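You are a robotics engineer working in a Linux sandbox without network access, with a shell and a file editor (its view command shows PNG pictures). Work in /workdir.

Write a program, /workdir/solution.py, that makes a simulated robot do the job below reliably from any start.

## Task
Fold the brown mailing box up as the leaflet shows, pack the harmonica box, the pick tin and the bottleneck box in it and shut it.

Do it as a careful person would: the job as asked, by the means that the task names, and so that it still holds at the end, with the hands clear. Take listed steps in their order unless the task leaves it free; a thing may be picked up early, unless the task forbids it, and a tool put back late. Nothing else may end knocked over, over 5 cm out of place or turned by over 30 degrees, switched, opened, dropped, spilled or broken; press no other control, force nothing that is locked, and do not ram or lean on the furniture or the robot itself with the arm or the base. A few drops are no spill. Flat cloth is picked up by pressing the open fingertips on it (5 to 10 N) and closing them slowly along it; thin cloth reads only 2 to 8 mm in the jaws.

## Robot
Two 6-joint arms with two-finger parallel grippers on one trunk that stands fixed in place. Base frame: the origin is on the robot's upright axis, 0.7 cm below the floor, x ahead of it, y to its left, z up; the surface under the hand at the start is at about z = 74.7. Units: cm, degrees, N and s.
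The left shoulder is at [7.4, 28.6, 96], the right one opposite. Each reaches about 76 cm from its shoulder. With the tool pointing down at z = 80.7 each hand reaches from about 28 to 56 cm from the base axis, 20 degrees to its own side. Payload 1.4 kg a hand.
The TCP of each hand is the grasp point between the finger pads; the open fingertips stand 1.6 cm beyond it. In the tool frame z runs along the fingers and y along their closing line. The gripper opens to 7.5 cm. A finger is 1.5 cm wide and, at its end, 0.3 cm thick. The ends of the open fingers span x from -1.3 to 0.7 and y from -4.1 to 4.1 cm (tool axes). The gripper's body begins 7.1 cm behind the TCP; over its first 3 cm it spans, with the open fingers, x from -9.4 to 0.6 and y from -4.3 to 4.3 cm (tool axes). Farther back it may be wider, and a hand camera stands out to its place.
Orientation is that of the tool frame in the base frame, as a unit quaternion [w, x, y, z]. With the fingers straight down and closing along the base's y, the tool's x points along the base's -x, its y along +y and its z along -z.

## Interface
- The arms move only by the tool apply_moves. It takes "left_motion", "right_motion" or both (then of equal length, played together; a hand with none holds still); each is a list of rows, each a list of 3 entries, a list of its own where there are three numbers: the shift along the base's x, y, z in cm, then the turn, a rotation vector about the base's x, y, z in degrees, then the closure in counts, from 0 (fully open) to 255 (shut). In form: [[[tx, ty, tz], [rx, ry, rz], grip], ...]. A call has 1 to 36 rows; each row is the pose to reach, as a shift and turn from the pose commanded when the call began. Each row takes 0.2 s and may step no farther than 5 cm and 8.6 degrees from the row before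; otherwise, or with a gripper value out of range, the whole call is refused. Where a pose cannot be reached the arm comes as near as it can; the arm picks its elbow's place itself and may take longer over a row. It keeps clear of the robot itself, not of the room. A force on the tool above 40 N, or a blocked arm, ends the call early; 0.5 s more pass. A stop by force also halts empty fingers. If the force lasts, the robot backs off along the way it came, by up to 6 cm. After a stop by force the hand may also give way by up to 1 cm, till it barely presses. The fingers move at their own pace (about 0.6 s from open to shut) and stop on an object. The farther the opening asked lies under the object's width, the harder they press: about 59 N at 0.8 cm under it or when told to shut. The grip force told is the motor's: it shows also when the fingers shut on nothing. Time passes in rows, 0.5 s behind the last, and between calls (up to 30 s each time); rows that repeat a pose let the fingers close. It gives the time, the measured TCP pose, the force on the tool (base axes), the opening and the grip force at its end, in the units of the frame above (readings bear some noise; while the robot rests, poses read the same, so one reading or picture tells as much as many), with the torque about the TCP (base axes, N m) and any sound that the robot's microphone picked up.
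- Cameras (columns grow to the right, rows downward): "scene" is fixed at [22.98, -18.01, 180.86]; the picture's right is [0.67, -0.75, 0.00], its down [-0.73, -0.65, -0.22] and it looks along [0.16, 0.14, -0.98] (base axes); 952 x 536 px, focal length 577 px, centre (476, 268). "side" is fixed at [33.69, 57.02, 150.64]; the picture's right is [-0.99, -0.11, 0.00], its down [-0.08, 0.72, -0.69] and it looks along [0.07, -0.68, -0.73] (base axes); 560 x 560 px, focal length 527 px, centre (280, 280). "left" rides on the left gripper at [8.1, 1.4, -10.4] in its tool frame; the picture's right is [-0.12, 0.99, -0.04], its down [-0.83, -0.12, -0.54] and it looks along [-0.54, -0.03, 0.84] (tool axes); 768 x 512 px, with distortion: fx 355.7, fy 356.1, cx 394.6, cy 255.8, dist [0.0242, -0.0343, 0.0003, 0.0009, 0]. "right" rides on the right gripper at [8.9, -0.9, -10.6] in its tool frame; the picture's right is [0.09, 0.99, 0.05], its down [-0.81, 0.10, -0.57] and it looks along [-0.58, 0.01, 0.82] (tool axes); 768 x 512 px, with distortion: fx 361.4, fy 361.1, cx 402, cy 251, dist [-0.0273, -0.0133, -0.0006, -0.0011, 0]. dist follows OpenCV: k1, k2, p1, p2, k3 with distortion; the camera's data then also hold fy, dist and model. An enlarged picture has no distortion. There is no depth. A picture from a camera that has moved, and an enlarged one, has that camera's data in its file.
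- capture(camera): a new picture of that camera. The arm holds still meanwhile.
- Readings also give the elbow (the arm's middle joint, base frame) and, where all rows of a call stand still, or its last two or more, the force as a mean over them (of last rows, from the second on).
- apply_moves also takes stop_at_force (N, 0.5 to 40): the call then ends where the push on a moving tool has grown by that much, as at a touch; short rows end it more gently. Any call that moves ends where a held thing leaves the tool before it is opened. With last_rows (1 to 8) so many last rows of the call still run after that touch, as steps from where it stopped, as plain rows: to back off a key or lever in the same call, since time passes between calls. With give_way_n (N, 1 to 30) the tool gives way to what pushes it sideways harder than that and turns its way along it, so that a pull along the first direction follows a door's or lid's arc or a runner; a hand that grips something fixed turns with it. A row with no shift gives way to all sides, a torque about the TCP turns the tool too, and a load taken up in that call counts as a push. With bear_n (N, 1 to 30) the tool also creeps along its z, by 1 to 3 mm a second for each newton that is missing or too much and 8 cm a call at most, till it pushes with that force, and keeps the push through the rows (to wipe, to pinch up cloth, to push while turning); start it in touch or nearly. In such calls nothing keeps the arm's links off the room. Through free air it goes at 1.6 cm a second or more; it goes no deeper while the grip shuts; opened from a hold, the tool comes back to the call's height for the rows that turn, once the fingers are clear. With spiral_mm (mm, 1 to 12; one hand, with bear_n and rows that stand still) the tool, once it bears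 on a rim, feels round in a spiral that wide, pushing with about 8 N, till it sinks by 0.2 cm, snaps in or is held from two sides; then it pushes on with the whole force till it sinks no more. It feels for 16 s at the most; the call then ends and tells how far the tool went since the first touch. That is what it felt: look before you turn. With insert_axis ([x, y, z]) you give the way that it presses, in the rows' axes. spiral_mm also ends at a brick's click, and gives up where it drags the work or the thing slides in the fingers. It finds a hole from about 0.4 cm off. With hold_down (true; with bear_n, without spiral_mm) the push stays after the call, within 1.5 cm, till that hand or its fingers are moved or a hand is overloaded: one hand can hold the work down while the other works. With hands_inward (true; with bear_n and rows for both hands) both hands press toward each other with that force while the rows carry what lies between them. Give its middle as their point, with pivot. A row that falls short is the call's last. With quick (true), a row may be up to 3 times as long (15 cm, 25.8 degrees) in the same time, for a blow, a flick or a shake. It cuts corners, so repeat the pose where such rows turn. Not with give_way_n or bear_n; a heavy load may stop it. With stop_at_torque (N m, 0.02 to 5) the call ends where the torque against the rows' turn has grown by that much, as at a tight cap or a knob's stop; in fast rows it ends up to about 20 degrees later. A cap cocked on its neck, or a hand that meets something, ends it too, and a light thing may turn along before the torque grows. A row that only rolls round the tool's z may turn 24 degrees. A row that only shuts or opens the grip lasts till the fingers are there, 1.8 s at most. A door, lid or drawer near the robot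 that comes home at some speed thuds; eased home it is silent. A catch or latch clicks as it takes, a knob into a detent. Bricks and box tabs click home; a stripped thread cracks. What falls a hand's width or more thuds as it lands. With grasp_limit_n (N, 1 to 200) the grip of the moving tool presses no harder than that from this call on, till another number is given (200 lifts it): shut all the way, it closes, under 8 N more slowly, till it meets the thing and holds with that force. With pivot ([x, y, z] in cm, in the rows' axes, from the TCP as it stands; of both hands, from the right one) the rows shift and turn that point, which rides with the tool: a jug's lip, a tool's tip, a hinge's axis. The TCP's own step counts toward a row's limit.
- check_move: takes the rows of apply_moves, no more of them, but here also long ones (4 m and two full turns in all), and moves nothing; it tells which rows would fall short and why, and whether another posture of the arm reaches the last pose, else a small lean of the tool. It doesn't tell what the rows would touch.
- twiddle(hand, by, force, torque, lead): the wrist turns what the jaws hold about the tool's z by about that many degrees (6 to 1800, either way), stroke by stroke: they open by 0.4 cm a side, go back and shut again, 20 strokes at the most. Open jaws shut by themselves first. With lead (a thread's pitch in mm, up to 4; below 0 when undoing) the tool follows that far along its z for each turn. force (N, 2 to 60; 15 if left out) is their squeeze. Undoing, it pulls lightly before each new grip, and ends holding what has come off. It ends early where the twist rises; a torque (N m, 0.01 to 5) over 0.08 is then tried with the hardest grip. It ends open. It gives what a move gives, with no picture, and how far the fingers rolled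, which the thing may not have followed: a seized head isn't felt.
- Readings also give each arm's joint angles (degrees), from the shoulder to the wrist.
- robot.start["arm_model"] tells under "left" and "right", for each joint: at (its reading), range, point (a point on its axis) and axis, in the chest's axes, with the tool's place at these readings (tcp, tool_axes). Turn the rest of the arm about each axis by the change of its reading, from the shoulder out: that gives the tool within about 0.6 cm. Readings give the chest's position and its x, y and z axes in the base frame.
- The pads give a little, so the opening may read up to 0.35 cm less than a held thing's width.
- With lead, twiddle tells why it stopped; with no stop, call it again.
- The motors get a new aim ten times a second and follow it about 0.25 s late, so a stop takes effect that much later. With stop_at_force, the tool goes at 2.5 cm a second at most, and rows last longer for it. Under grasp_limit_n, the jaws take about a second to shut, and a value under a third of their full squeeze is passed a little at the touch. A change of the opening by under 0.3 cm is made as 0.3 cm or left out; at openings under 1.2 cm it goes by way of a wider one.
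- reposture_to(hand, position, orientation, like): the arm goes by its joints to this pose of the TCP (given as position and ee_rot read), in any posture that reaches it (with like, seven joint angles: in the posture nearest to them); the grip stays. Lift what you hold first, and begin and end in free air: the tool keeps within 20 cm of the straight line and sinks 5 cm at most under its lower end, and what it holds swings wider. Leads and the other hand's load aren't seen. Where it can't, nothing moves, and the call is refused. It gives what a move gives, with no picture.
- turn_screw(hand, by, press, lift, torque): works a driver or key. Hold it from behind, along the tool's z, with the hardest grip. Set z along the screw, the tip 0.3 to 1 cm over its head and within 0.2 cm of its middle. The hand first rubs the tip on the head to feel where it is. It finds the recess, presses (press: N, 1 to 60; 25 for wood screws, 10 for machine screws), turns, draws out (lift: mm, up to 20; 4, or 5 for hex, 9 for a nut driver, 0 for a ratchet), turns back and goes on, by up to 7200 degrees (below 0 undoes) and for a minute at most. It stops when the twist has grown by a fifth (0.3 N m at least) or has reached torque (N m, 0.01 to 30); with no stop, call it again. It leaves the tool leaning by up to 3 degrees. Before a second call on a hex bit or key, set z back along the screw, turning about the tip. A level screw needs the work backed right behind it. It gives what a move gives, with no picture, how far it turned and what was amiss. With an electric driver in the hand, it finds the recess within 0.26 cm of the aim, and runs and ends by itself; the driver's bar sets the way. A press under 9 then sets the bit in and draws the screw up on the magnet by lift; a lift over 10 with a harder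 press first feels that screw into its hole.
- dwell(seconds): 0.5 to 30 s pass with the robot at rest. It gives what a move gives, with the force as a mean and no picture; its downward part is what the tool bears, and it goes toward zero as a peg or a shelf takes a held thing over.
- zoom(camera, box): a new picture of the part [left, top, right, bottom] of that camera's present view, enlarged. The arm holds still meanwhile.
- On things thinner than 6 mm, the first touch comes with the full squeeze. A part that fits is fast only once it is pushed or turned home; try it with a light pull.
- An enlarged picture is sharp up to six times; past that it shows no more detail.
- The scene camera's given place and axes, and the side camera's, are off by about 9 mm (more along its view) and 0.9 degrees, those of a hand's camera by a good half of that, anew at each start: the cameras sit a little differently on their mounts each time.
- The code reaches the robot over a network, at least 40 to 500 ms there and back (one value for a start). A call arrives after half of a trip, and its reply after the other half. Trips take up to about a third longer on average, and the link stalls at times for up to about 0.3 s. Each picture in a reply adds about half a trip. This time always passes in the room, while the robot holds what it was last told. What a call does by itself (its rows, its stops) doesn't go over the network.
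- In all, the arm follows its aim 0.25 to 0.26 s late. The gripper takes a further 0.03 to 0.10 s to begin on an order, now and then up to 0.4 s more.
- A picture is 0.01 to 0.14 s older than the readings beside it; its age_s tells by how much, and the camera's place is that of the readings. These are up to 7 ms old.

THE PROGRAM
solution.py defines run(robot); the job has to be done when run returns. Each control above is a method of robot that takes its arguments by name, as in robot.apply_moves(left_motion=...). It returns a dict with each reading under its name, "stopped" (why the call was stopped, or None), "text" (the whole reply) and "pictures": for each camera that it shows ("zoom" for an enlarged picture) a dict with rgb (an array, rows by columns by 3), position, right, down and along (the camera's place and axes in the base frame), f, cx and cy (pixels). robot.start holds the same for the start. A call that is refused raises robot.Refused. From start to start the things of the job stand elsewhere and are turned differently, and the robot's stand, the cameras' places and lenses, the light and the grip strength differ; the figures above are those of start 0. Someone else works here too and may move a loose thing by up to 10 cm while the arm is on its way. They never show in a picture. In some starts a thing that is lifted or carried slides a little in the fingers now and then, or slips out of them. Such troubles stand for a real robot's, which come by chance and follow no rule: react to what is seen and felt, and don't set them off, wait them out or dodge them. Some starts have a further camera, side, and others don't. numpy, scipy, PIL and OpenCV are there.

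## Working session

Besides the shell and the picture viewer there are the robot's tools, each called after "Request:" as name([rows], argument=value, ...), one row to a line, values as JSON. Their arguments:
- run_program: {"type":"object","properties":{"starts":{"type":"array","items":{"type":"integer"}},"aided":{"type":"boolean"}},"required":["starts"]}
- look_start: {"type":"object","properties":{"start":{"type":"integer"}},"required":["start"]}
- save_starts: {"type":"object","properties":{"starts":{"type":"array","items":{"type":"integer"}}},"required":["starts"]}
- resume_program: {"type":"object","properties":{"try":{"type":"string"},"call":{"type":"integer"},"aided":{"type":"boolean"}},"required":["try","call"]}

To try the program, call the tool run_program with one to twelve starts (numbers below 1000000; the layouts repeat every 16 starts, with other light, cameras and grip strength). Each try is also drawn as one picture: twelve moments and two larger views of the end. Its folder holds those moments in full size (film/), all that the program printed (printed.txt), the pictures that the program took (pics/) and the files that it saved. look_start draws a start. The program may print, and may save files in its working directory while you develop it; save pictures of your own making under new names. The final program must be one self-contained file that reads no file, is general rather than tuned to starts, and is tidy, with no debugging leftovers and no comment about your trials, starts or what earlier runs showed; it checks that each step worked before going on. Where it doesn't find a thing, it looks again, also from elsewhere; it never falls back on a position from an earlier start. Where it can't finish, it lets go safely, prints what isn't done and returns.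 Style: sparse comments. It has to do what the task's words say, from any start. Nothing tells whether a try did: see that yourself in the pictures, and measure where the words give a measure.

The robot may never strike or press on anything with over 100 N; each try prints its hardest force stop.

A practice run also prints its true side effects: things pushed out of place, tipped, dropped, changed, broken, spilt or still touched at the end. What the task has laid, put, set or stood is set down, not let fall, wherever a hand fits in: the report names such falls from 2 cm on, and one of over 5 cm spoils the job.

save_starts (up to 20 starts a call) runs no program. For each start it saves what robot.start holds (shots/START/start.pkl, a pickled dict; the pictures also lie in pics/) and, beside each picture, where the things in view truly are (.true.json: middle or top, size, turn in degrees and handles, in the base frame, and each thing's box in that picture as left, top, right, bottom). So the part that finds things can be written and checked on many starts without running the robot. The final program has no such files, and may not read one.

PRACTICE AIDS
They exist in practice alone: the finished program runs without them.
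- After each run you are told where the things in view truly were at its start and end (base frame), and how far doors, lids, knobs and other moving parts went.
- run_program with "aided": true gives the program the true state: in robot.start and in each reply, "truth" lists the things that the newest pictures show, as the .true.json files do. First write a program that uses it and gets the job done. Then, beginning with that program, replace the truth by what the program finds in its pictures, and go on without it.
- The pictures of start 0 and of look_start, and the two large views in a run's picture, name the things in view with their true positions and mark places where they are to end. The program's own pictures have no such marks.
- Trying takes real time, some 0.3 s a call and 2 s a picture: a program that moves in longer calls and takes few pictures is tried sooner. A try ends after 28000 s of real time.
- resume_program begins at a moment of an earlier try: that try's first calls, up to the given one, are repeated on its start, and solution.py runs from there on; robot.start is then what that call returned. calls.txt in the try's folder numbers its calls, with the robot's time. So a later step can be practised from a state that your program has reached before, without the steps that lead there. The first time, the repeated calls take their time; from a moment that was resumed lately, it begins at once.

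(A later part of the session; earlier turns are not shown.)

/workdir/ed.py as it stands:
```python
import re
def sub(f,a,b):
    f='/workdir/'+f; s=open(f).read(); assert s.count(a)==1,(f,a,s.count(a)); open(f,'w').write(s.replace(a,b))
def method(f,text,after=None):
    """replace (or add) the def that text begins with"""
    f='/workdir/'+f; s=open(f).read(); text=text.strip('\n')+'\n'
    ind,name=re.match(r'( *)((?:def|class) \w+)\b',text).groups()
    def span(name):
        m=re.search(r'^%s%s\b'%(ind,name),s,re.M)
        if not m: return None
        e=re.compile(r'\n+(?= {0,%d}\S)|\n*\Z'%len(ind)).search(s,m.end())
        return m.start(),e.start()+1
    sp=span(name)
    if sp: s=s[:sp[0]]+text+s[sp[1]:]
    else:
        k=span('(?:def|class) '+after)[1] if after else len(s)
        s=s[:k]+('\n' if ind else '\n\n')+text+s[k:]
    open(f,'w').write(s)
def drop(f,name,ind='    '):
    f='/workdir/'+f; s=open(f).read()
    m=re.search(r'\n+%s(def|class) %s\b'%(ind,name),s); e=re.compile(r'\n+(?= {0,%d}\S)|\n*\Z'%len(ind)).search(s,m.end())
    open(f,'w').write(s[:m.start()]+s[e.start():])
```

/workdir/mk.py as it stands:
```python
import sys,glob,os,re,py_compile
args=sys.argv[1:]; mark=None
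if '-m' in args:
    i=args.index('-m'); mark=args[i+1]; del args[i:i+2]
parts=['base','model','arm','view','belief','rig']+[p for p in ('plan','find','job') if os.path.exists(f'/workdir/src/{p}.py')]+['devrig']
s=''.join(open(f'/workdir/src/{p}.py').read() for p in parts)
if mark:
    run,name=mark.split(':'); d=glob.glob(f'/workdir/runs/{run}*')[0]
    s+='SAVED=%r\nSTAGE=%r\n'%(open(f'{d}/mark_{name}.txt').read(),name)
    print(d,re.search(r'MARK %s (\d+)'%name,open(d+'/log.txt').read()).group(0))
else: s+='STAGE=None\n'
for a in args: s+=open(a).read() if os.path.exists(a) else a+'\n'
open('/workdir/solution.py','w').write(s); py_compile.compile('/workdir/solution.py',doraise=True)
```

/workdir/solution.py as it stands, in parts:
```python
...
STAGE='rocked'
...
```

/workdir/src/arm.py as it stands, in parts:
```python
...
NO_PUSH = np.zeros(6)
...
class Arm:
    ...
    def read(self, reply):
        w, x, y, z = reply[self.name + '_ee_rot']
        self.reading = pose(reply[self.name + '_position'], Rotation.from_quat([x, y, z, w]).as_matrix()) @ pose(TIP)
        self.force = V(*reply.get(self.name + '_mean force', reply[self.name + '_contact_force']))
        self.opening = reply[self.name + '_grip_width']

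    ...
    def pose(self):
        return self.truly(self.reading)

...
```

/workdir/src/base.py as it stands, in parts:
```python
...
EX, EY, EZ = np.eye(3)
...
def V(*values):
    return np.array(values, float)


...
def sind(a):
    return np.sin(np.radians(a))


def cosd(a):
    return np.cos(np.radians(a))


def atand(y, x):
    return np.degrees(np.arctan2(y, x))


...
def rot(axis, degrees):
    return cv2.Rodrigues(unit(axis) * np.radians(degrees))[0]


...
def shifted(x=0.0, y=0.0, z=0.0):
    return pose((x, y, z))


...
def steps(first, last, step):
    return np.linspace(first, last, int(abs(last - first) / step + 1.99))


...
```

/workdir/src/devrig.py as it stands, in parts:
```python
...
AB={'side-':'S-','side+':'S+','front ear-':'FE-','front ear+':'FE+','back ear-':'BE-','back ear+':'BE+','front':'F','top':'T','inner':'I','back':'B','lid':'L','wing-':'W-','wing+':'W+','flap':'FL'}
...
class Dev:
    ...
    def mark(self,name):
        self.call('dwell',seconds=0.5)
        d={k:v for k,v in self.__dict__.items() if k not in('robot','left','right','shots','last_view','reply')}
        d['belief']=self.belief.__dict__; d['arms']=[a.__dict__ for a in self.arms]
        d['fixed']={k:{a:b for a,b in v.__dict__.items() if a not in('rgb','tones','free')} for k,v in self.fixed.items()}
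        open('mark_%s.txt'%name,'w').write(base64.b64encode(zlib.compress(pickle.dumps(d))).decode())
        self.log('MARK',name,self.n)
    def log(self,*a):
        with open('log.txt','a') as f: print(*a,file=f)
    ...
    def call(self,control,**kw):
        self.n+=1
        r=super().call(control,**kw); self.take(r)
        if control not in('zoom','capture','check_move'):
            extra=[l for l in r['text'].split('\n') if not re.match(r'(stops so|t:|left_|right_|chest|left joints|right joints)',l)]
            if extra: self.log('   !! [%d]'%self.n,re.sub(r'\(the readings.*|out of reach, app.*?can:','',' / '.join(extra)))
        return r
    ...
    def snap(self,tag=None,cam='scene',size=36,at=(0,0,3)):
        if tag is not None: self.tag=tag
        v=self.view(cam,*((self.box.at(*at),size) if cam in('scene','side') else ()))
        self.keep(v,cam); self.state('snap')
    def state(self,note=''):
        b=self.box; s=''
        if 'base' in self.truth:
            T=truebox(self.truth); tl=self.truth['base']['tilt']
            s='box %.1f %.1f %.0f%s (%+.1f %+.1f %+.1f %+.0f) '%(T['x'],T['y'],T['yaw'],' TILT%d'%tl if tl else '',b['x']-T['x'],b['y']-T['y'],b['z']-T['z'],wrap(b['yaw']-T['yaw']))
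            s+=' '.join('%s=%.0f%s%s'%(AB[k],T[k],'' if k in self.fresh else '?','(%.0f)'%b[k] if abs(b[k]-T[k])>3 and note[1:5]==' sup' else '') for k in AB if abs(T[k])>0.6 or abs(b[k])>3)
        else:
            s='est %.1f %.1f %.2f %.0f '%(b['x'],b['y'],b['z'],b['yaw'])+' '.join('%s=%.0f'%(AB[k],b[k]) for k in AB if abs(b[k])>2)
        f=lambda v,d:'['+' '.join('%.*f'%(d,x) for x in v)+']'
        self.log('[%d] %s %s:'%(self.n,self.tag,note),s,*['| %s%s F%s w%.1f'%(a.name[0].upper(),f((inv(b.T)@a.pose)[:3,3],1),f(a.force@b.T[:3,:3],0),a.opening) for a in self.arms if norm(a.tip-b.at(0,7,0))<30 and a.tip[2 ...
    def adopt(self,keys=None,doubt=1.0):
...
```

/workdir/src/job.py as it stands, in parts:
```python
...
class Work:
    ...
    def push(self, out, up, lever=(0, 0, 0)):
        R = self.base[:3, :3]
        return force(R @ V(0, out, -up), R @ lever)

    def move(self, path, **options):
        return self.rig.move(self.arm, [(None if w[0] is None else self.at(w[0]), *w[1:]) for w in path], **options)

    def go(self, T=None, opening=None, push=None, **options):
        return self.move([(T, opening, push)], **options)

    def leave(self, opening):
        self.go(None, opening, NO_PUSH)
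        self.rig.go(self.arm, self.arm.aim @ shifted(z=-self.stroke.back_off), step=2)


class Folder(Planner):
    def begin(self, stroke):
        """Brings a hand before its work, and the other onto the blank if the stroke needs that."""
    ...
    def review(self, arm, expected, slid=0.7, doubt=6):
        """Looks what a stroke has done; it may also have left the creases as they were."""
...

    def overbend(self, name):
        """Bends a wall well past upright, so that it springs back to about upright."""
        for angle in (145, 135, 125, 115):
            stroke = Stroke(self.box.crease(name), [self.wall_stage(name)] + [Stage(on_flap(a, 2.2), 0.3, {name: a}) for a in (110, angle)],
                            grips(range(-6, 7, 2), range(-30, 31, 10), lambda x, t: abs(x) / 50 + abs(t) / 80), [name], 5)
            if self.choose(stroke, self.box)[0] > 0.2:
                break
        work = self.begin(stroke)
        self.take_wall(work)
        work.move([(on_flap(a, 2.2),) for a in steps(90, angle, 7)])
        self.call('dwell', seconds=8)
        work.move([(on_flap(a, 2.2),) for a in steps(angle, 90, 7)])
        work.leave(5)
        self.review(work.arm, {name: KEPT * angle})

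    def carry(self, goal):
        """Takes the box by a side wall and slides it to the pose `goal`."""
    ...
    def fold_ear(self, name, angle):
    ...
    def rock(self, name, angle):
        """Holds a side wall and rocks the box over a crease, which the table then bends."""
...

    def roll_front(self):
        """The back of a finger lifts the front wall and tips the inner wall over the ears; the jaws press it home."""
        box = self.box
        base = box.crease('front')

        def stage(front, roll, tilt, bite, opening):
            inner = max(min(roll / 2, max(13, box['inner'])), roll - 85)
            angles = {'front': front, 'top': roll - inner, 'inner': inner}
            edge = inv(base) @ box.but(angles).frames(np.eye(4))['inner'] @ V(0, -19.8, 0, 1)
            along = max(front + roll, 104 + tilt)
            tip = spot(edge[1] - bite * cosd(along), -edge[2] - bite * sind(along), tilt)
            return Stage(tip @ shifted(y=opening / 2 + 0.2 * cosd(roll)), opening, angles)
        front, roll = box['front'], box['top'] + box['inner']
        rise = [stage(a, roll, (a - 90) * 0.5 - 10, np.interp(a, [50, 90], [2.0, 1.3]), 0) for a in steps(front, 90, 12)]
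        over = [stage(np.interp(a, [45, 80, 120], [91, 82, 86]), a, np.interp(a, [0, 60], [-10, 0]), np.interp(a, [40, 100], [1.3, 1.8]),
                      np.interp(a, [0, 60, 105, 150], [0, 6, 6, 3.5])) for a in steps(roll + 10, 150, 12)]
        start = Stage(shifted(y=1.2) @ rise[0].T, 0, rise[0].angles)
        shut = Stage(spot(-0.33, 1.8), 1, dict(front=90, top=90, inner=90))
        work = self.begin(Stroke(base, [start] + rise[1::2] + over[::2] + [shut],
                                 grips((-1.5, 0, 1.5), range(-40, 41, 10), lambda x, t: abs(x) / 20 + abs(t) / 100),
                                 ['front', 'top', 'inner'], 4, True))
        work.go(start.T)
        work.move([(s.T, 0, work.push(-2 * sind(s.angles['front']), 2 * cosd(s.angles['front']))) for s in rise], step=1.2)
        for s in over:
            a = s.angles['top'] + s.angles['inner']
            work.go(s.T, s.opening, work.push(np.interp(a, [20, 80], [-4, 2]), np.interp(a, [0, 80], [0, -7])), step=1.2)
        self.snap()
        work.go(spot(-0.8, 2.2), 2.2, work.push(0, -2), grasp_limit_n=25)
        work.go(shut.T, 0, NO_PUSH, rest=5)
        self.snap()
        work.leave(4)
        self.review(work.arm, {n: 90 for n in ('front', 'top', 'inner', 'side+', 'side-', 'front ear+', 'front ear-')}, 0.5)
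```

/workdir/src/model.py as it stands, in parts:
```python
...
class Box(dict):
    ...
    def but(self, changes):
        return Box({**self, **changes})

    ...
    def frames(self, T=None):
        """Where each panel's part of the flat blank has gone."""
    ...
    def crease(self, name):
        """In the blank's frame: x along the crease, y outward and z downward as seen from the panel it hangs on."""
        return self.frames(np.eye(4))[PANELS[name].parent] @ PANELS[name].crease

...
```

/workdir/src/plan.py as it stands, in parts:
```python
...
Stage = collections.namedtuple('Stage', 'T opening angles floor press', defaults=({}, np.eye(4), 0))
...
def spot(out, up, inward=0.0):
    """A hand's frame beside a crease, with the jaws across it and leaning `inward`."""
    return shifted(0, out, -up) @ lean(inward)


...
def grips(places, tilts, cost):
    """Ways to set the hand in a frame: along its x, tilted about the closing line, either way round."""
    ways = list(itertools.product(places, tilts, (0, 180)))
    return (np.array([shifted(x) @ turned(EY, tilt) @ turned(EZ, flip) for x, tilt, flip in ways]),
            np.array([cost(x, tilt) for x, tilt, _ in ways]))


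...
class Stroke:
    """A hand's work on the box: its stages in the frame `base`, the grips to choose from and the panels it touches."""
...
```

```bash
cd /workdir && cat src/view.py src/belief.py; cat tools.py | head -60; cat lg; cat dry.py | head -70
```

```text
# ---------------------------------------------------------------- pictures

class View:
    """A picture with its camera. `shift` (turn in degrees about `pivot`, then cm) corrects the camera's place."""

    def __init__(self, pic):
        self.rgb = np.asarray(pic['rgb'])
        self.h, self.w = self.rgb.shape[:2]
        u, _, vt = np.linalg.svd(np.column_stack([pic['right'], pic['down'], pic['along']]))
        self.R0, self.p0 = u @ vt, V(*pic['position'])
        self.f = V(pic['f'], pic.get('fy') or pic['f'])
        self.c = V(pic['cx'], pic['cy']) - 0.5
        self.dist = np.zeros(5) if pic.get('dist') is None else V(*pic['dist'])
        self.pivot = self.p0
        self.free = np.ones((self.h, self.w), np.uint8)
        self.place(np.zeros(6))
        log = np.log(cv2.GaussianBlur(self.rgb.astype(np.float32), (0, 0), 0.7) + 12)
        self.tones = log @ np.float32([[1 / 3, 1.4, 0.5], [1 / 3, -1.4, 0.5], [1 / 3, 0, -1.0]])

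    def place(self, shift):
        self.shift = shift
        turn = from_rotvec(shift[:3])
        self.R, self.p = turn @ self.R0, self.pivot + turn @ (self.p0 - self.pivot) + shift[3:]

    def project(self, P):
        d = (np.asarray(P, float) - self.p) @ self.R
        z = np.maximum(d[..., 2], 0.05)
        x, y = d[..., 0] / z, d[..., 1] / z
        k1, k2, p1, p2, k3 = self.dist
        r = np.minimum(x * x + y * y, 1.1 * ((self.c / self.f) ** 2).sum())
        s = 1 + r * (k1 + r * (k2 + r * k3))
        xc, yc = np.clip(x, -2, 2), np.clip(y, -2, 2)
        return self.c + self.f * np.stack([x * s + 2 * p1 * xc * yc + p2 * (r + 2 * xc * xc),
                                           y * s + 2 * p2 * xc * yc + p1 * (r + 2 * yc * yc)], -1)

    def rays(self, uv):
        xy = cv2.undistortPoints(((np.reshape(uv, (-1, 1, 2)) - self.c) / self.f), np.eye(3), self.dist)[:, 0]
        d = np.column_stack([xy, np.ones(len(xy))]) @ self.R.T
        return d / np.linalg.norm(d, axis=1)[:, None]

    def on_level(self, uv, z):
        d = self.rays(uv)
        return self.p + d * ((z - self.p[2]) / d[:, 2:])

    def sample(self, image, uv):
        uv = uv.astype(np.float32)
        return cv2.remap(image, uv[..., 0], uv[..., 1], cv2.INTER_LINEAR, borderMode=cv2.BORDER_REPLICATE)

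    def hide(self, points, margin=0.0):
        depth = (points - self.p) @ self.R[:, 2]
        if depth.max() > 1.5:
            hull = cv2.convexHull(np.clip(self.project(points[depth > 1]), -5000, 5000).astype(np.int32))
            cv2.fillConvexPoly(self.free, hull, 0)
            cv2.polylines(self.free, [hull], True, 0, int(min(2 * margin * self.f[0] / depth.max() + 3, 400)))

    def shows(self, uv):
        u, v = np.rint(np.clip(uv[..., 0], 0, self.w - 1)).astype(int), np.rint(np.clip(uv[..., 1], 0, self.h - 1)).astype(int)
        return (u > 2) & (u < self.w - 3) & (v > 2) & (v < self.h - 3) & (self.free[v, u] > 0)


class EdgeLines:
    """For each border sample of the box in a view: the picture's edges near it, and how it moves with the unknowns."""

    def __init__(self, view, box, basis, width):
        k, P, along, out, face = box.edges(view.p)
        uv = view.project(P)
        D = np.stack([view.project(P + 0.01 * e) - uv for e in np.eye(3)], -1) / 0.01
        t = np.einsum('nij,nj->ni', D, along)
        scale = view.f[0] / np.maximum((P - view.p) @ view.R[:, 2], 1)
        keep = view.shows(uv) & (np.linalg.norm(t, axis=1) > 0.2 * scale) & ((P - view.p) @ view.R[:, 2] > 2)
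        k, P, out, face, uv, D, t, scale = (a[keep] for a in (k, P, out, face, uv, D, t, scale))
        self.k, self.uv = k, uv
        self.weight = np.minimum(np.linalg.norm(t, axis=1) / scale, 1) * np.where(EDGE_CREASE[k] > 0, 0.4, 1.0)
        t = t / np.linalg.norm(t, axis=1)[:, None]
        n = t[:, ::-1] * [1, -1]
        n = n * np.where(np.einsum('ni,nij,nj->n', n, D, out) < 0, -1, 1)[:, None]
        self.n = n
        g = np.einsum('ni,nij->nj', n, D)
        self.J = np.hstack([np.einsum('nj,njk->nk', g, box.jacobian(k, P)),
                            -np.radians(np.cross(P - view.pivot - view.shift[3:], g)), -g]) @ basis
        self.sigma = np.hypot(0.6, scale * np.where(EDGE_CREASE[k] > 0, 0.09, 0.04))
        self.spread = np.linalg.norm(self.J, axis=1) * width
        self.at, self.strength = np.zeros((len(k), 6)), np.zeros((len(k), 6))
        if not len(k):
            return
        reach = int(np.clip(np.max(2.5 * self.spread + 3 * self.sigma), 8, 90))
        steps = np.arange(-reach - 3, reach + 4)
        grid = uv[:, None] + steps[None, :, None] * n[:, None]
        side = (np.clip(0.12 * scale, 1, 2.5)[:, None] * t)[:, None]
        profile = sum(view.sample(view.tones, grid + j * side) for j in range(-2, 3)) / 5
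        step = (profile[:, 4:] + profile[:, 3:-1] - profile[:, 1:-3] - profile[:, :-4]) / 2
        size = np.linalg.norm(step, axis=2)
        cut_shows = (EDGE_CREASE[k] == 0) & (-2 * HALF_CARD * (g * face).sum(1) > 1.0)
        size[cut_shows[:, None] & (step[:, :, 0] > 0)] *= 0.15
        a, b, c = size[:, :-2], size[:, 1:-1], size[:, 2:]
        peak = (b >= a) & (b > c) & view.shows(grid[:, 3:-3])
        floor = 0.03 + 2 * np.percentile(size, 35, axis=1)[:, None]
        strength = np.where(peak, b ** 3 / (b ** 3 + floor ** 3), 0)
        at = steps[3:-3] + np.clip(0.5 * (a - c) / np.minimum(a - 2 * b + c, -1e-6), -0.5, 0.5)
        rank = strength * np.exp(-0.5 * (at / (2 * self.spread + 4 * self.sigma)[:, None]) ** 2)
        best = np.argsort(-rank, 1)[:, :6]
        self.at, self.strength = np.take_along_axis(at, best, 1), np.take_along_axis(strength, best, 1)


CLUTTER = 0.12


def settle(lines, x, x0, blurs):
    """Robust least squares on edge candidates, from blurred to sharp; unknowns are in units of their doubt."""
    J, at, strength, sigma, weight = lines.J, lines.at, lines.strength, lines.sigma, lines.weight
    for blur in blurs:
        s = np.hypot(sigma, blur)
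        r = at - (J @ x)[:, None]
        like = strength * np.exp(-0.5 * (r / s[:, None]) ** 2)
        share = like / (like.sum(1) + CLUTTER)[:, None] * (0.35 * weight / s ** 2)[:, None]
        H = (J * share.sum(1)[:, None]).T @ J + np.eye(len(x))
        x = x + np.linalg.solve(H, J.T @ (share * r).sum(1) - (x - x0))
    like = (strength * np.exp(-0.5 * ((at - (J @ x)[:, None]) / s[:, None]) ** 2)).max(1)
    return x, H, like, 0.35 * weight @ np.log(1 + like / CLUTTER) - 0.5 * (x - x0) @ (x - x0)


class Fit:
    """Fits the box and the camera's shift to a view's edges; they are `mean` + `basis` @ x, with x of spread 1."""

    def __init__(self, view, mean, basis, start=None, tries=12):
        rng = np.random.default_rng(0)
        self.x = np.zeros(basis.shape[1]) if start is None else start
        stages = [(1.0, tries), (0.5, tries // 2), (0.2, tries // 4), (0.05, 1), (0.0, 1)]
        for width, starts in stages[0 if start is None else 2:]:
            self.put(view, mean + basis @ self.x)
            lines = EdgeLines(view, self.box, basis, width)
            blurs = [lines.spread * b for b in (0.7, 0.5, 0.35, 0.35, 0.25, 0.18, 0.12, 0.08, 0.05, 0.05)]
            runs = [settle(lines, rng.normal(size=len(self.x)) * width * 0.8 * (j > 1), -self.x,
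                           blurs[(0, 5, 2)[min(j, 2)]:]) for j in range(max(starts, 1))]
            step, self.H, like, self.score = max(runs, key=lambda r: r[3])
            self.x = self.x + step
        self.put(view, mean + basis @ self.x)
        cut, panel = lines.weight * (EDGE_CREASE[lines.k] == 0), EDGE_PANEL[lines.k]
        self.support = float(cut @ like / (cut.sum() + 1e-6))
        self.seen = dict(zip(NAMES, np.bincount(panel, cut, len(NAMES))))
        self.found = dict(zip(NAMES, np.bincount(panel, cut * like, len(NAMES))))

    def put(self, view, values):
        self.box = Box(zip(KEYS, values))
        view.place(values[len(KEYS):])


class Belief:
    """A Kalman estimate of the box, of both arms' errors and of where the cameras truly sit."""

    def __init__(self):
        mount, stand = np.r_[[0.4] * 3, [0.4] * 3], np.r_[[1.0] * 3, [0.9] * 3]
        parts = {'box': (0, np.full(len(KEYS), 0.1)), 'left arm': (ARM_ERROR, ARM_DOUBT), 'right arm': (ARM_ERROR, ARM_DOUBT),
                 'left': (0, mount), 'right': (0, mount), 'scene': (0, stand), 'side': (0, stand)}
        ends = np.cumsum([len(doubt) for _, doubt in parts.values()])
        self.part = {name: slice(end - len(parts[name][1]), end) for name, end in zip(parts, ends)}
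        self.x = np.concatenate([mean + 0 * doubt for mean, doubt in parts.values()])
        self.C = np.diag(np.concatenate([doubt for _, doubt in parts.values()]) ** 2)

    @property
    def box(self):
        return Box(zip(KEYS, self.x))

    def doubt(self, key):
        return np.sqrt(self.C.diagonal()[KEYS.index(key)])

    def expect(self, key, value, doubt):
        i = KEYS.index(key)
        self.C[i, :] = self.C[:, i] = 0
        self.x[i], self.C[i, i] = value, doubt ** 2

    def loosen(self, keys, doubt):
        for i in map(KEYS.index, keys):
            self.C[i, i] += doubt ** 2

    def measure(self, A, values, noise):
        gain = self.C @ A.T @ np.linalg.inv(A @ self.C @ A.T + noise ** 2 * np.eye(len(A)))
        self.x += gain @ (values - A @ self.x)
        self.C -= gain @ A @ self.C

    def prior(self, view):
        """Mean and basis of the box and the view's shift, and how the whole estimate follows them."""
        M = np.vstack([np.eye(len(self.x))[self.part['box']], view.terms])
        cov = M @ self.C @ M.T
        cov[-6:, -6:] += view.scatter
        basis = np.linalg.cholesky(cov + 1e-8 * np.eye(len(cov)))
        return M @ self.x, basis, np.linalg.solve(basis, M @ self.C).T

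    def absorb(self, view, guesses=(), least=0.35):
        """Takes in a view of the box; `guesses` are other states to start the search from."""
        mean, basis, follow = self.prior(view)
        fits = [Fit(view, mean, basis)]
        for guess in guesses:
            rows = [KEYS.index(k) for k in guess]
            start = np.linalg.lstsq(basis[rows], V(*guess.values()) - mean[rows], rcond=None)[0]
            fits.append(Fit(view, mean, basis, start))
        fit = max(fits, key=lambda f: f.score)
        fit.good = fit.support > least and sum(fit.found.values()) > 15
        if fit.good:
            self.x += follow @ fit.x
            self.C -= follow @ (np.eye(len(mean)) - np.linalg.inv(fit.H)) @ follow.T
        view.place((mean + basis @ fit.x * fit.good)[len(KEYS):])
        return fit
import numpy as np, cv2, json, glob, pickle, sys, os
def lastrun(k=1): return sorted(glob.glob('/workdir/runs/*'),key=lambda f:(int(os.path.basename(f).split('_')[0]),os.path.getmtime(f)))[-k]
def load(f):
    c=json.load(open(f[:-4]+'.json')); c={k:(np.array(v) if isinstance(v,list) else v) for k,v in c.items()}
    c['rgb']=cv2.imread(f)[:,:,::-1].copy(); return c
_c={}
def pic(run,n):
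    if run not in _c:
        fs=sorted([f for f in glob.glob(f'{run}/pics/*.png') if not os.path.basename(f).startswith('000_')],key=lambda f:int(os.path.basename(f).split('_')[0]))
        S=pickle.load(open(run+'/shots.pkl','rb')); _c[run]=dict(zip([s['n'] for s in S],fs[-len(S):]))
    return load(_c[run][n])
def proj(c,P):
    d=np.asarray(P,float)-c['position']; z=d@c['along']; x=d@c['right']/z; y=d@c['down']/z
    if 'dist' in c:
        k1,k2,p1,p2,k3=c['dist']; r=x*x+y*y; s=1+k1*r+k2*r*r+k3*r**3
        x,y=x*s+2*p1*x*y+p2*(r+2*x*x),y*s+p1*(r+2*y*y)+2*p2*x*y
    return np.stack([c['cx']+c['f']*x,c['cy']+c.get('fy',c['f'])*y],-1)
def sheet(ims,cols,h,out,labels=None):
    T=[]
    for i,im in enumerate(ims):
        im=cv2.resize(im,(int(im.shape[1]*h/im.shape[0]),h),interpolation=cv2.INTER_AREA)
        if labels: 
            cv2.putText(im,labels[i],(3,16),0,0.55,(0,0,0),3); cv2.putText(im,labels[i],(3,16),0,0.55,(255,255,255),1)
        T.append(im)
    rows=[np.hstack(T[i:i+cols]) for i in range(0,len(T),cols)]
    W=max(r.shape[1] for r in rows)
    cv2.imwrite(out,np.vstack([np.pad(r,((0,2),(0,W-r.shape[1]),(0,0))) for r in rows]))
if __name__=='__main__':
    import argparse
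    a=argparse.ArgumentParser(); a.add_argument('-r',default=None); a.add_argument('-t',default=''); a.add_argument('-c',type=int,default=4); a.add_argument('-H',type=int,default=330); a.add_argument('-n',default=None); a.add_argument('-g',type=float,default=1.0)
    a=a.parse_args(); run=lastrun() if a.r is None else (lastrun(int(a.r)) if a.r.isdigit() and len(a.r)<3 else glob.glob(f'/workdir/runs/{a.r}*')[0])
    import re
    S=pickle.load(open(run+'/shots.pkl','rb')); ims=[];lab=[]
    for s in S:
        if not re.search(a.t,s['tag']): continue
        if a.n and not eval(a.n,{'n':s['n']}): continue
        im=cv2.imread(run+'/v%04d.jpg'%s['n'])
        if s['cam']=='scene' and not s['tag'].startswith('full'): im=im[:,178:774]
        if a.g!=1: im=(255*(im/255.)**a.g).astype(np.uint8)
        ims.append(im.copy()); lab.append(f"{s['n']} {s['tag']}")
    sheet(ims,a.c,a.H,'/workdir/tmp/v.png',lab); print(run,len(ims))
#!/bin/bash
cd /workdir; if [ -n "$1" ]; then d=$(ls -d runs/$1* | head -1); else d=$(ls -dt runs/* | head -1); fi; echo $d; sed -E '/ sup/! s/box [-0-9. ]*(TILT[0-9]*)? \([^)]*\)/\1/; / sup/ s/\|.*//' $d/log.txt
"""Kinematic dry run of solution.py's job() on a layout: no pictures, strokes do what is expected."""
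import sys,os,pickle,json,glob,types
os.makedirs('/workdir/tmp/dry',exist_ok=True); os.chdir('/workdir/tmp/dry')
exec(compile(open('/workdir/solution.py').read(),'/workdir/solution.py','exec'))
class Fake:
    Refused=Exception
    def __init__(s,k):
        s.start=pickle.load(open(f'/workdir/shots/{k}/start.pkl','rb'))
        s.start['truth']=[t for f in glob.glob(f'/workdir/shots/{k}/**/*.true.json',recursive=True) for t in json.load(open(f))['things']]
class Dry(G):
    rows=0
    def log(s,*a): print(*a)
    def call(s,*a,**k): return {'text':'','stopped':None}
    def play(s,arm,rows,options):
        prev=arm.sent
        for T,_,push in rows:
            P=Posture(arm.side,T).pushing(push); d=between(prev@pose(-TIP),P@pose(-TIP)); prev=P; Dry.rows+=1
            if norm(d[3:])>5 or norm(d[:3])>8.6: print('  LONG ROW',s.tag,d)
            if arm.ease(P)<-0.3: print('  TIGHT',s.tag,'%.2f'%arm.ease(P),Posture(arm.side,P).q.round()); break
        arm.wanted,arm.wanted_opening,arm.push=rows[-1]; arm.reading=arm.wanted; arm.sent=Posture(arm.side,arm.wanted).pushing(arm.push); arm.opening=max(arm.wanted_opening,0.3); Dry.rows+=4
        return True
    def look(s,*a,**k): return types.SimpleNamespace(good=True)
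    def snap(s,*a,**k): pass
    def state(s,*a): pass
    def mark(s,name): print('MARK',name,'t=%.0f'%(Dry.rows*.2))
    def sight_fingers(s,a): return True
    def adopt(s,*a,**k): pass
    def review(s,arm,expected,*a,**k):
        for n,v in expected.items(): s.belief.expect(n,v,1)
for k in sys.argv[1:]:
    print('==',k); g=Dry(Fake(int(k)))
    if STAGE is None: boot(g)
    try: job(g)
    except Trouble as e: print('TROUBLE',g.tag,e)
```

```bash
cd /workdir && ./lg 040 | tail -45 | cut -c1-220
```

```text
[159] front ear- R sup: box 37.9 4.7 178 (-0.0 +0.1 +0.0 -0) S-=81 S+=78? FE-=80 FE+=80 BE-=-7 W+=1? 
  choose 0.68 left x-1 t90 (array([-4.5, 24. ]), array([ 0.24, -0.24, -0.94])) 0.1s
[175] back ear+ R sup: box 37.9 4.7 178 (-0.1 +0.1 +0.0 -0) S-=81 S+=79 FE-=80 FE+=80 BE-=-7 BE+=80 B=-1 L=1 W+=1 
  choose 0.45 right x1 t-75 (array([  4.5, -12. ]), array([ 0.,  0., -1.])) 0.2s
[192] back ear- R sup: box 37.9 4.8 178 (-0.1 -0.0 +0.0 -0) S-=81 S+=79 FE-=80 FE+=80 BE-=80 BE+=80 W+=1? 
MARK ears 193
  choose 1.00 left x-7 t-18  0.0s
  choose 0.98 left x7 t9  0.0s
  choose 1.00 left x-7 t-18  0.0s
[198] rock :  S-=81 S+=79 FE-=80 FE+=80 BE-=80 BE+=80 | L[9.2 -6.7 2.0] F[-1 1 0] w4.0
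[199] rock :  S-=81 S+=89 FE-=80 FE+=80 BE-=80 BE+=80 | L[8.9 -6.7 1.9] F[-1 2 0] w0.2
[200] rock : TILT54 S-=81 S+=88 FE-=81 FE+=86 BE-=80 BE+=80 F=54 B=-3 | L[8.8 -9.6 3.1] F[1 0 6] w0.2
[202] rock :  S-=81 S+=88 FE-=81 FE+=81 BE-=80 BE+=80 F=26 | L[8.9 -7.1 2.0] F[3 -3 1] w0.2
[203] rock :  S-=81 S+=80 FE-=81 FE+=81 BE-=80 BE+=80 F=26 | L[8.8 -6.9 2.0] F[-0 -1 0] w5.0
[204] rock :  S-=81 S+=80 FE-=81 FE+=81 BE-=80 BE+=80 F=26 | L[8.9 -5.4 6.9] F[0 -1 -2] w5.0
[207] rock R sup: box 37.9 5.2 178 (-0.1 -0.0 +0.0 -0) S-=81 S+=80 FE-=81 FE+=81 BE-=80 BE+=80 F=26 
MARK rocked 208
  choose 0.98 left x2 t0 (array([-4.5, 24. ]), array([ 0.,  0., -1.])) 0.2s
[211] roll :  S-=81? S+=80? FE-=81 FE+=81 BE-=80 BE+=80? F=26 | L[1.4 -22.1 5.6] F[1 -0 0] w0.0 | R[-4.3 24.3 0.0] F[3 -0 10] w0.0
[214] roll :  S-=81? S+=80? FE-=81 FE+=81 BE-=80 BE+=80? F=26 | L[1.4 -19.4 2.7] F[1 -1 2] w0.0 | R[-4.3 24.3 0.0] F[-0 -0 11] w0.0
[215] roll : TILT2 S-=81? S+=78 FE-=89 FE+=89 BE-=80? BE+=80? F=87 T=6 I=6 B=2 | L[1.7 -8.9 9.1] F[2 -2 3] w0.0 | R[-4.3 24.3 0.0] F[-0 -1 10] w0.0
[216] roll : TILT3 S-=81? S+=78 FE-=104 FE+=101 BE-=80? BE+=80? F=92 T=11 I=8 B=3 | L[1.7 -8.0 9.1] F[2 -3 0] w1.0 | R[-4.3 24.3 0.0] F[0 0 10] w0.0
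[217] roll : TILT3 S-=81? S+=78 FE-=110 FE+=106 BE-=80? BE+=80? F=93 T=13 I=11 B=3 | L[1.7 -8.2 8.9] F[2 -3 1] w2.2 | R[-4.3 24.3 0.0] F[1 -0 11] w0.0
[218] roll : TILT1 S-=81? S+=78 FE-=114 FE+=108 BE-=80? BE+=80? F=94 T=16 I=12 B=1 | L[1.7 -8.6 8.3] F[2 -5 2] w3.2 | R[-4.3 24.3 0.0] F[1 1 10] w0.0
[219] roll :  S-=81? S+=78 FE-=118 FE+=111 BE-=80? BE+=80? F=94 T=21 I=13 | L[1.7 -9.1 7.9] F[2 -4 2] w4.4 | R[-4.3 24.3 0.0] F[-0 -1 10] w0.0
[220] roll :  S-=81? S+=78 FE-=118 FE+=114 BE-=80? BE+=80? F=95 T=31 I=13 | L[1.7 -9.1 7.6] F[3 -3 4] w5.6 | R[-4.3 24.3 0.0] F[-0 0 10] w0.0
[221] roll :  S-=81? S+=77 FE-=116 FE+=116 BE-=80? BE+=80? F=95 T=41 I=13 | L[1.7 -8.9 7.1] F[1 -4 4] w5.9 | R[-4.3 24.3 0.0] F[1 -0 11] w0.0
[222] roll :  S-=81? S+=77 FE-=113 FE+=115 BE-=80? BE+=80? F=95 T=51 I=13 | L[1.6 -8.6 6.6] F[1 -2 4] w5.9 | R[-4.3 24.3 0.0] F[1 1 10] w0.0
[223] roll :  S-=81? S+=78 FE-=114 FE+=114 BE-=80? BE+=80? F=95 T=53 I=13 | L[1.6 -8.6 6.4] F[0 -1 7] w5.9 | R[-4.3 24.3 0.0] F[0 0 10] w0.0
[224] roll :  S-=81? S+=79 FE-=116 FE+=116 BE-=80? BE+=80? F=94 T=57 I=14 | L[1.6 -8.6 6.1] F[1 -1 10] w5.9 | R[-4.3 24.3 0.0] F[1 1 10] w0.0
[225] roll :  S-=81? S+=81 FE-=116 FE+=116 BE-=80? BE+=80? F=94 T=61 I=15 | L[1.6 -8.4 5.9] F[-0 -0 10] w5.4 | R[-4.3 24.3 0.0] F[1 -0 10] w0.0
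[226] roll :  S-=83 S+=83 FE-=116 FE+=117 BE-=80? BE+=80? F=93 T=65 I=17 | L[1.5 -8.1 5.6] F[-0 0 12] w4.6 | R[-4.3 24.3 0.0] F[2 0 10] w0.0
[227] roll :  S-=89 S+=90 FE-=114 FE+=116 BE-=80? BE+=80? F=91 T=77 I=18 | L[1.4 -7.8 4.8] F[0 1 12] w3.9 | R[-4.3 24.3 0.0] F[0 -0 9] w0.0
[228] roll snap:  S-=89 S+=90 FE-=114 FE+=116 BE-=80? BE+=80? F=91 T=77 I=18 | L[1.4 -7.8 4.8] F[0 1 12] w3.9 | R[-4.3 24.3 0.0] F[0 -0 9] w0.0
[229] roll :  S-=91 S+=92 FE-=113 FE+=115 BE-=80? BE+=80? F=91 T=81 I=18 | L[1.6 -7.7 4.7] F[2 -3 16] w2.8 | R[-4.3 24.3 0.0] F[1 -0 10] w0.0
[230] roll :  S-=91 S+=92 FE-=113 FE+=115 BE-=80? BE+=80? F=91 T=81 I=18 | L[1.6 -8.1 4.7] F[-0 -0 14] w2.4 | R[-4.3 24.3 0.0] F[1 0 9] w0.0
[231] roll snap:  S-=91 S+=92 FE-=113 FE+=115 BE-=80? BE+=80? F=91 T=81 I=18 | L[1.6 -8.1 4.7] F[-0 -0 14] w2.4 | R[-4.3 24.3 0.0] F[1 0 9] w0.0
[232] roll :  S-=88 S+=86 FE-=93 FE+=98 BE-=80? BE+=80? F=91 T=73 I=12 | L[1.6 -8.3 5.5] F[2 -2 4] w4.0 | R[-4.3 24.3 0.0] F[1 0 11] w0.0
[233] roll :  S-=88? S+=86 FE-=90 FE+=93 BE-=80? BE+=80? F=88 T=67 I=11 | L[1.6 -8.7 6.0] F[-2 -0 -0] w4.0 | R[-4.3 24.3 0.0] F[-0 1 12] w0.0
   [234] scene 0.44
   [235] side 0.38
   [236] left 0.20 BAD
[236] roll R sup: box 37.9 5.2 178 (-0.2 +0.1 +0.0 +0) S-=88?(81) S+=86(79) FE-=90(81) FE+=93(81) BE-=80? BE+=80? F=88 T=67(74) I=11(110) 
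  ADOPT ['top', 'inner', 'side+', 'front ear+', 'front ear-']
MARK rolled 237
```

```bash
cd /workdir && cat > tmp/e.py <<'EOF'
from ed import *
sub('src/job.py','def overbend(self, name):','def overbend(self, name, hold=8):')
sub('src/job.py',"        self.call('dwell', seconds=8)\n","        for _ in range(int(hold / 30 + 0.99)):\n            self.call('dwell', seconds=min(hold, 30))\n")
method('src/job.py','''    def roll_front(self):
        """The back of a finger lifts the front wall and tips the inner wall over the ears; the jaws press it home."""
        def lifting(front):
            angles = {'front': front}
            edge = inv(base) @ box.but(angles).frames(np.eye(4))['inner'] @ V(0, -19.8, 0, 1)
            tilt, bite = front / 2 - 55, np.interp(front, [50, 90], [2.0, 1.5])
            along = max(front + roll, 104 + tilt)
            return Stage(spot(edge[1] - bite * cosd(along) + 0.2, -edge[2] - bite * sind(along), tilt), 0, angles)

        def rolling(angle):
            out, up = pivot + 3.8 * V(cosd(angle), sind(angle))
            opening = np.interp(angle, [95, 150, 185, 205], [0, 1.6, 1.6, 0.3]) - out * (angle > 95)
            T = spot(out, up, np.interp(angle, [90, 150], [-10, 0])) @ shifted(y=opening / 2)
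            return Stage(T, opening, dict(front=90, top=(angle - 85) / 2, inner=(angle - 85) / 2))

        def reached():
            tip = work.now @ V(0, -work.arm.opening / 2, 0, 1)
            return atand(-tip[2] - pivot[1], tip[1] - pivot[0]) % 360
        box, base, pivot = self.box, self.box.crease('front'), V(-0.3, 5.2)
        roll = box['top'] + box['inner']
        rise = [lifting(a) for a in steps(box['front'], 90, 12)]
        start = Stage(shifted(y=1.2) @ rise[0].T, 0, rise[0].angles)
        shut = Stage(spot(-0.33, 1.8), 1, dict(front=90, top=90, inner=90))
        work = self.begin(Stroke(base, [start] + rise[1::2] + [rolling(a) for a in steps(100 + roll, 230, 25)] + [shut],
                                 grips((-1.5, 0, 1.5), range(-40, 41, 10), lambda x, t: abs(x) / 20 + abs(t) / 100),
                                 ['front', 'top', 'inner'], 4, True))
        work.go(start.T)
        work.move([(s.T, 0, work.push(-2 * sind(s.angles['front']), 2 * cosd(s.angles['front']))) for s in rise], step=1.2)
        strength, angle = 5, reached()
        for _ in range(24):
            stage, way = rolling(angle + 14), np.interp(angle, [90, 160, 190, 230], [110, 180, 190, 200])
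            work.go(stage.T, stage.opening, work.push(-strength * sind(way), strength * cosd(way)), step=1.2)
            strength = np.clip(strength + (10 - reached() + angle) / 4, 4, 18)
            angle = reached()
            self.log('    psi %.0f  %.0f N' % (angle, strength))
            if angle > 222:
                break
        self.snap()
        work.go(spot(-0.8, 2.0), 2.0, work.push(0, -3), grasp_limit_n=30)
        work.go(shut.T, 0, NO_PUSH, rest=5)
        self.snap()
        work.leave(4)
        self.review(work.arm, {n: 90 for n in ('front', 'top', 'inner', 'side+', 'side-', 'front ear+', 'front ear-')}, 0.5)
''')
EOF
PYTHONPATH=. python3 tmp/e.py; cat > exp/e14.py <<'EOF'
def job(g):
    if STAGE=='sides':
      g.tag='over'; g.overbend('side+',30); g.overbend('side-',90)
      for n in ('front ear+','front ear-','back ear+','back ear-'):
        g.tag=n; g.fold_ear(n,135)
      g.mark('ears')
      g.tag='rock'; g.rock('front',55); g.mark('rocked')
    g.verbose=True
    g.tag='roll'; g.roll_front(); g.mark('rolled')
EOF
python3 mk.py -m 039:sides exp/common.py exp/e14.py; ./lg 039 | grep -B3 'MARK sides' | cut -c1-200
sed -i "s/for a in self.arms if norm(a.tip-b.at(0,7,0))<30 and a.tip\[2\]<b\['z'\]+20\]/for a in self.arms if norm(a.tip-b.at(0,7,0))<30 and not (a.push==HOLD).all()]/" src/devrig.py
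python3 - <<'EOF'
s=open('/workdir/src/devrig.py').read()
s=s.replace("for k in AB if abs(T[k])>0.6 or abs(b[k])>3)","for k in AB if (abs(T[k])>0.6 or abs(b[k])>3) and (note or abs(T[k]-self.__dict__.get('was',T)[k])>0.5)); self.was=dict(T)")
open('/workdir/src/devrig.py','w').write(s)
EOF
python3 mk.py -m 039:sides exp/common.py exp/e14.py
```

```text
/workdir/runs/039_start7 MARK sides 115
[114] over R sup: box 35.4 5.9 180 (-0.1 +0.1 +0.0 -0) S-=86(81) S+=79 FE-=-7(0) BE-=-7(0) 
  ADOPT ['front ear-', 'back ear-']
   !! [115] None ['stops so far: 1, the hardest at 40 N']
MARK sides 115
/workdir/runs/039_start7 MARK sides 115
```

```bash
cd /workdir && ./lg 040 | head -12 | cut -c1-200; python3 - <<'EOF'
s=open('/workdir/exp/e14.py').read()
s=s.replace("      g.tag='over';","      g.carry(pose((38,5,g.box['z']),rot(EZ,178)))\n      g.tag='over';")
open('/workdir/exp/e14.py','w').write(s)
EOF
python3 mk.py -m 039:sides exp/common.py exp/e14.py
```

```text
runs/040_start7
  choose 0.53 left x0 t0  0.0s
  choose 1.00 left x3 t0  0.0s
  choose 1.00 left x3 t0  0.0s
  regain [-0.16  0.43  0.41 -0.22  0.25 -1.5 ] [ 0.    0.58  0.09 -0.05  0.11 -0.38] 1.1999999999999886
[128] carry R sup: box 38.0 4.7 178 (-0.2 +0.1 +0.0 -0) S-=86(81) S+=79 FE-=-7 BE-=-7 
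  choose 1.00 left x1 t-75 (array([-4.5, 24. ]), array([ 0.,  0., -1.])) 0.2s
  regain [ 0.16 -0.35  0.42  0.23 -0.02  0.07] [ 0.27 -0.4   0.31  0.21  0.    0.11] 1.0999999999999943
[145] front ear+ R sup: box 38.0 4.7 178 (-0.2 +0.1 +0.0 -0) S-=86?(82) S+=78 FE-=-7? FE+=80 BE-=-7 W+=1 
  choose 1.00 left x-1 t75 (array([-4.5, 24. ]), array([ 0.,  0., -1.])) 0.1s
[159] front ear- R sup: box 37.9 4.7 178 (-0.0 +0.1 +0.0 -0) S-=81 S+=78? FE-=80 FE+=80 BE-=-7 W+=1? 
  choose 0.68 left x-1 t90 (array([-4.5, 24. ]), array([ 0.24, -0.24, -0.94])) 0.1s
/workdir/runs/039_start7 MARK sides 115
```

Request:
resume_program(try="039_start7", call=115, aided=true)

```text
start 7: the program ran to its end; ended at 631 s after 152 calls; force stops 0; side effects: wj box inner is still touched; wj box lid is still touched; picture: runs/042_start7/film.png
truly, at the start (base frame, cm): brown mailing box middle [36.7, 19.4, 73.7], turned 170.0 degrees; harmonica box middle [66.9, 11.5, 75.8], turned 157.0 degrees; brown mailing box inside top [36.7, 19.2, 73.9], turned 170.0 degrees; pick tin middle [66.4, 4.9, 75.6], turned 166.0 degrees; bottleneck box middle [61.2, -2.2, 76.0], turned 83.0 degrees; teal band t-shirt middle [32.4, -41.2, 76.7], its own corners (two of the hem, then the upper outer ends) [[24.5, -41.4, 73.7], [31.7, -40.8, 73.7], [37.0, -51.3, 73.7], [27.2, -33.4, 73.7]], the middle of its top edge [40.7, -43.8, 74.1], 20% lying open; brown mailing box right side middle [25.6, 21.2, 73.7], turned to 0.0 degrees (shut 90.0, open 0.0); brown mailing box front wall middle [38.7, 30.9, 73.7], turned to -0.0 degrees (shut 90.0, open 0.0); brown mailing box right front ear middle [27.6, 32.8, 73.7], turned to -0.0 degrees (shut 90.0, open 0.0); brown mailing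 box wall top middle [39.1, 33.8, 73.7], turned to -0.0 degrees (shut 90.0, open 0.0); brown mailing box inner wall middle [39.6, 36.6, 73.7], turned to 0.0 degrees (shut 90.0, open 0.0); brown mailing box back wall middle [34.7, 7.8, 73.7], turned to -0.0 degrees (shut 90.0, open 0.0); brown mailing box right back ear middle [23.7, 9.7, 73.7], turned to 0.0 degrees (shut 90.0, open 0.0); brown mailing box left side middle [47.8, 17.5, 73.7], turned to 0.0 degrees (shut 90.0, open 0.0); brown mailing box left front ear middle [49.7, 29.1, 73.7], turned to -0.0 degrees (shut 90.0, open 0.0); brown mailing box left back ear middle [45.8, 6.0, 73.7], turned to 0.0 degrees (shut 90.0, open 0.0)
truly, at the end (base frame, cm): brown mailing box middle [38.1, 5.1, 73.7], turned 178.0 degrees; harmonica box middle [66.9, 11.5, 75.8], turned 157.0 degrees; brown mailing box inside top [38.1, 5.0, 73.9], turned 178.0 degrees; pick tin middle [66.4, 4.9, 75.6], turned 166.0 degrees; bottleneck box middle [61.2, -2.2, 76.0], turned 83.0 degrees; brown mailing box inner wall middle [38.5, 13.4, 79.2], turned to 52.7 degrees (shut 90.0, open 0.0); brown mailing box wall top middle [38.6, 16.1, 78.7], turned to 56.1 degrees (shut 90.0, open 0.0); brown mailing box lid middle [37.2, -17.8, 73.7], turned to 0.0 degrees (shut 90.0, open 0.0); brown mailing box front wall middle [38.6, 15.3, 76.1], turned to 66.7 degrees (shut 90.0, open 0.0); brown mailing box right front ear middle [32.6, 14.4, 76.5], turned to 86.1 degrees (shut 90.0, open 0.0); brown mailing box left lid wing middle [47.4, -18.5, 73.7], turned to 0.9 degrees (shut 90.0, open 0.0); brown mailing box left front ear middle [44.4, 13.9, 76.5], turned to 86.6 degrees (shut 90.0, open 0.0); brown mailing box lid flap middle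 [36.8, -28.5, 73.7], turned to 0.1 degrees (shut 90.0, open 0.0); brown mailing box right side middle [29.3, 5.5, 76.3], turned to 84.9 degrees (shut 90.0, open 0.0); brown mailing box back wall middle [37.7, -6.6, 73.7], turned to -0.1 degrees (shut 90.0, open 0.0); brown mailing box right lid wing middle [27.0, -17.7, 73.7], turned to 0.7 degrees (shut 90.0, open 0.0)
truly, parts that move: brown mailing box right side turns from 90 (shut) to 0 (open) degrees: 0 at the start, 0 to 138.8 on the way, 84.9 at the end; brown mailing box front wall turns from 90 (shut) to 0 (open) degrees: -0 at the start, -0.3 to 93.8 on the way, 66.7 at the end; brown mailing box right front ear turns from 90 (shut) to 0 (open) degrees: -0 at the start, -6.3 to 133.7 on the way, 86.1 at the end; brown mailing box wall top turns from 90 (shut) to 0 (open) degrees: -0 at the start, -0.1 to 96.9 on the way, 56.1 at the end; brown mailing box inner wall turns from 90 (shut) to 0 (open) degrees: 0 at the start, 0 to 95.7 on the way, 52.7 at the end; brown mailing box back wall turns from 90 (shut) to 0 (open) degrees: -0 at the start, -2.6 to 2.9 on the way, -0.1 at the end; brown mailing box right back ear turns from 90 (shut) to 0 (open) degrees: 0 at the start, -6.4 to 134.2 on the way, 77.1 at the end; brown mailing box left side turns from 90 (shut) to 0 (open) degrees: 0 at the start, 0 to 142.3 on the way, 88.6 at the end
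```

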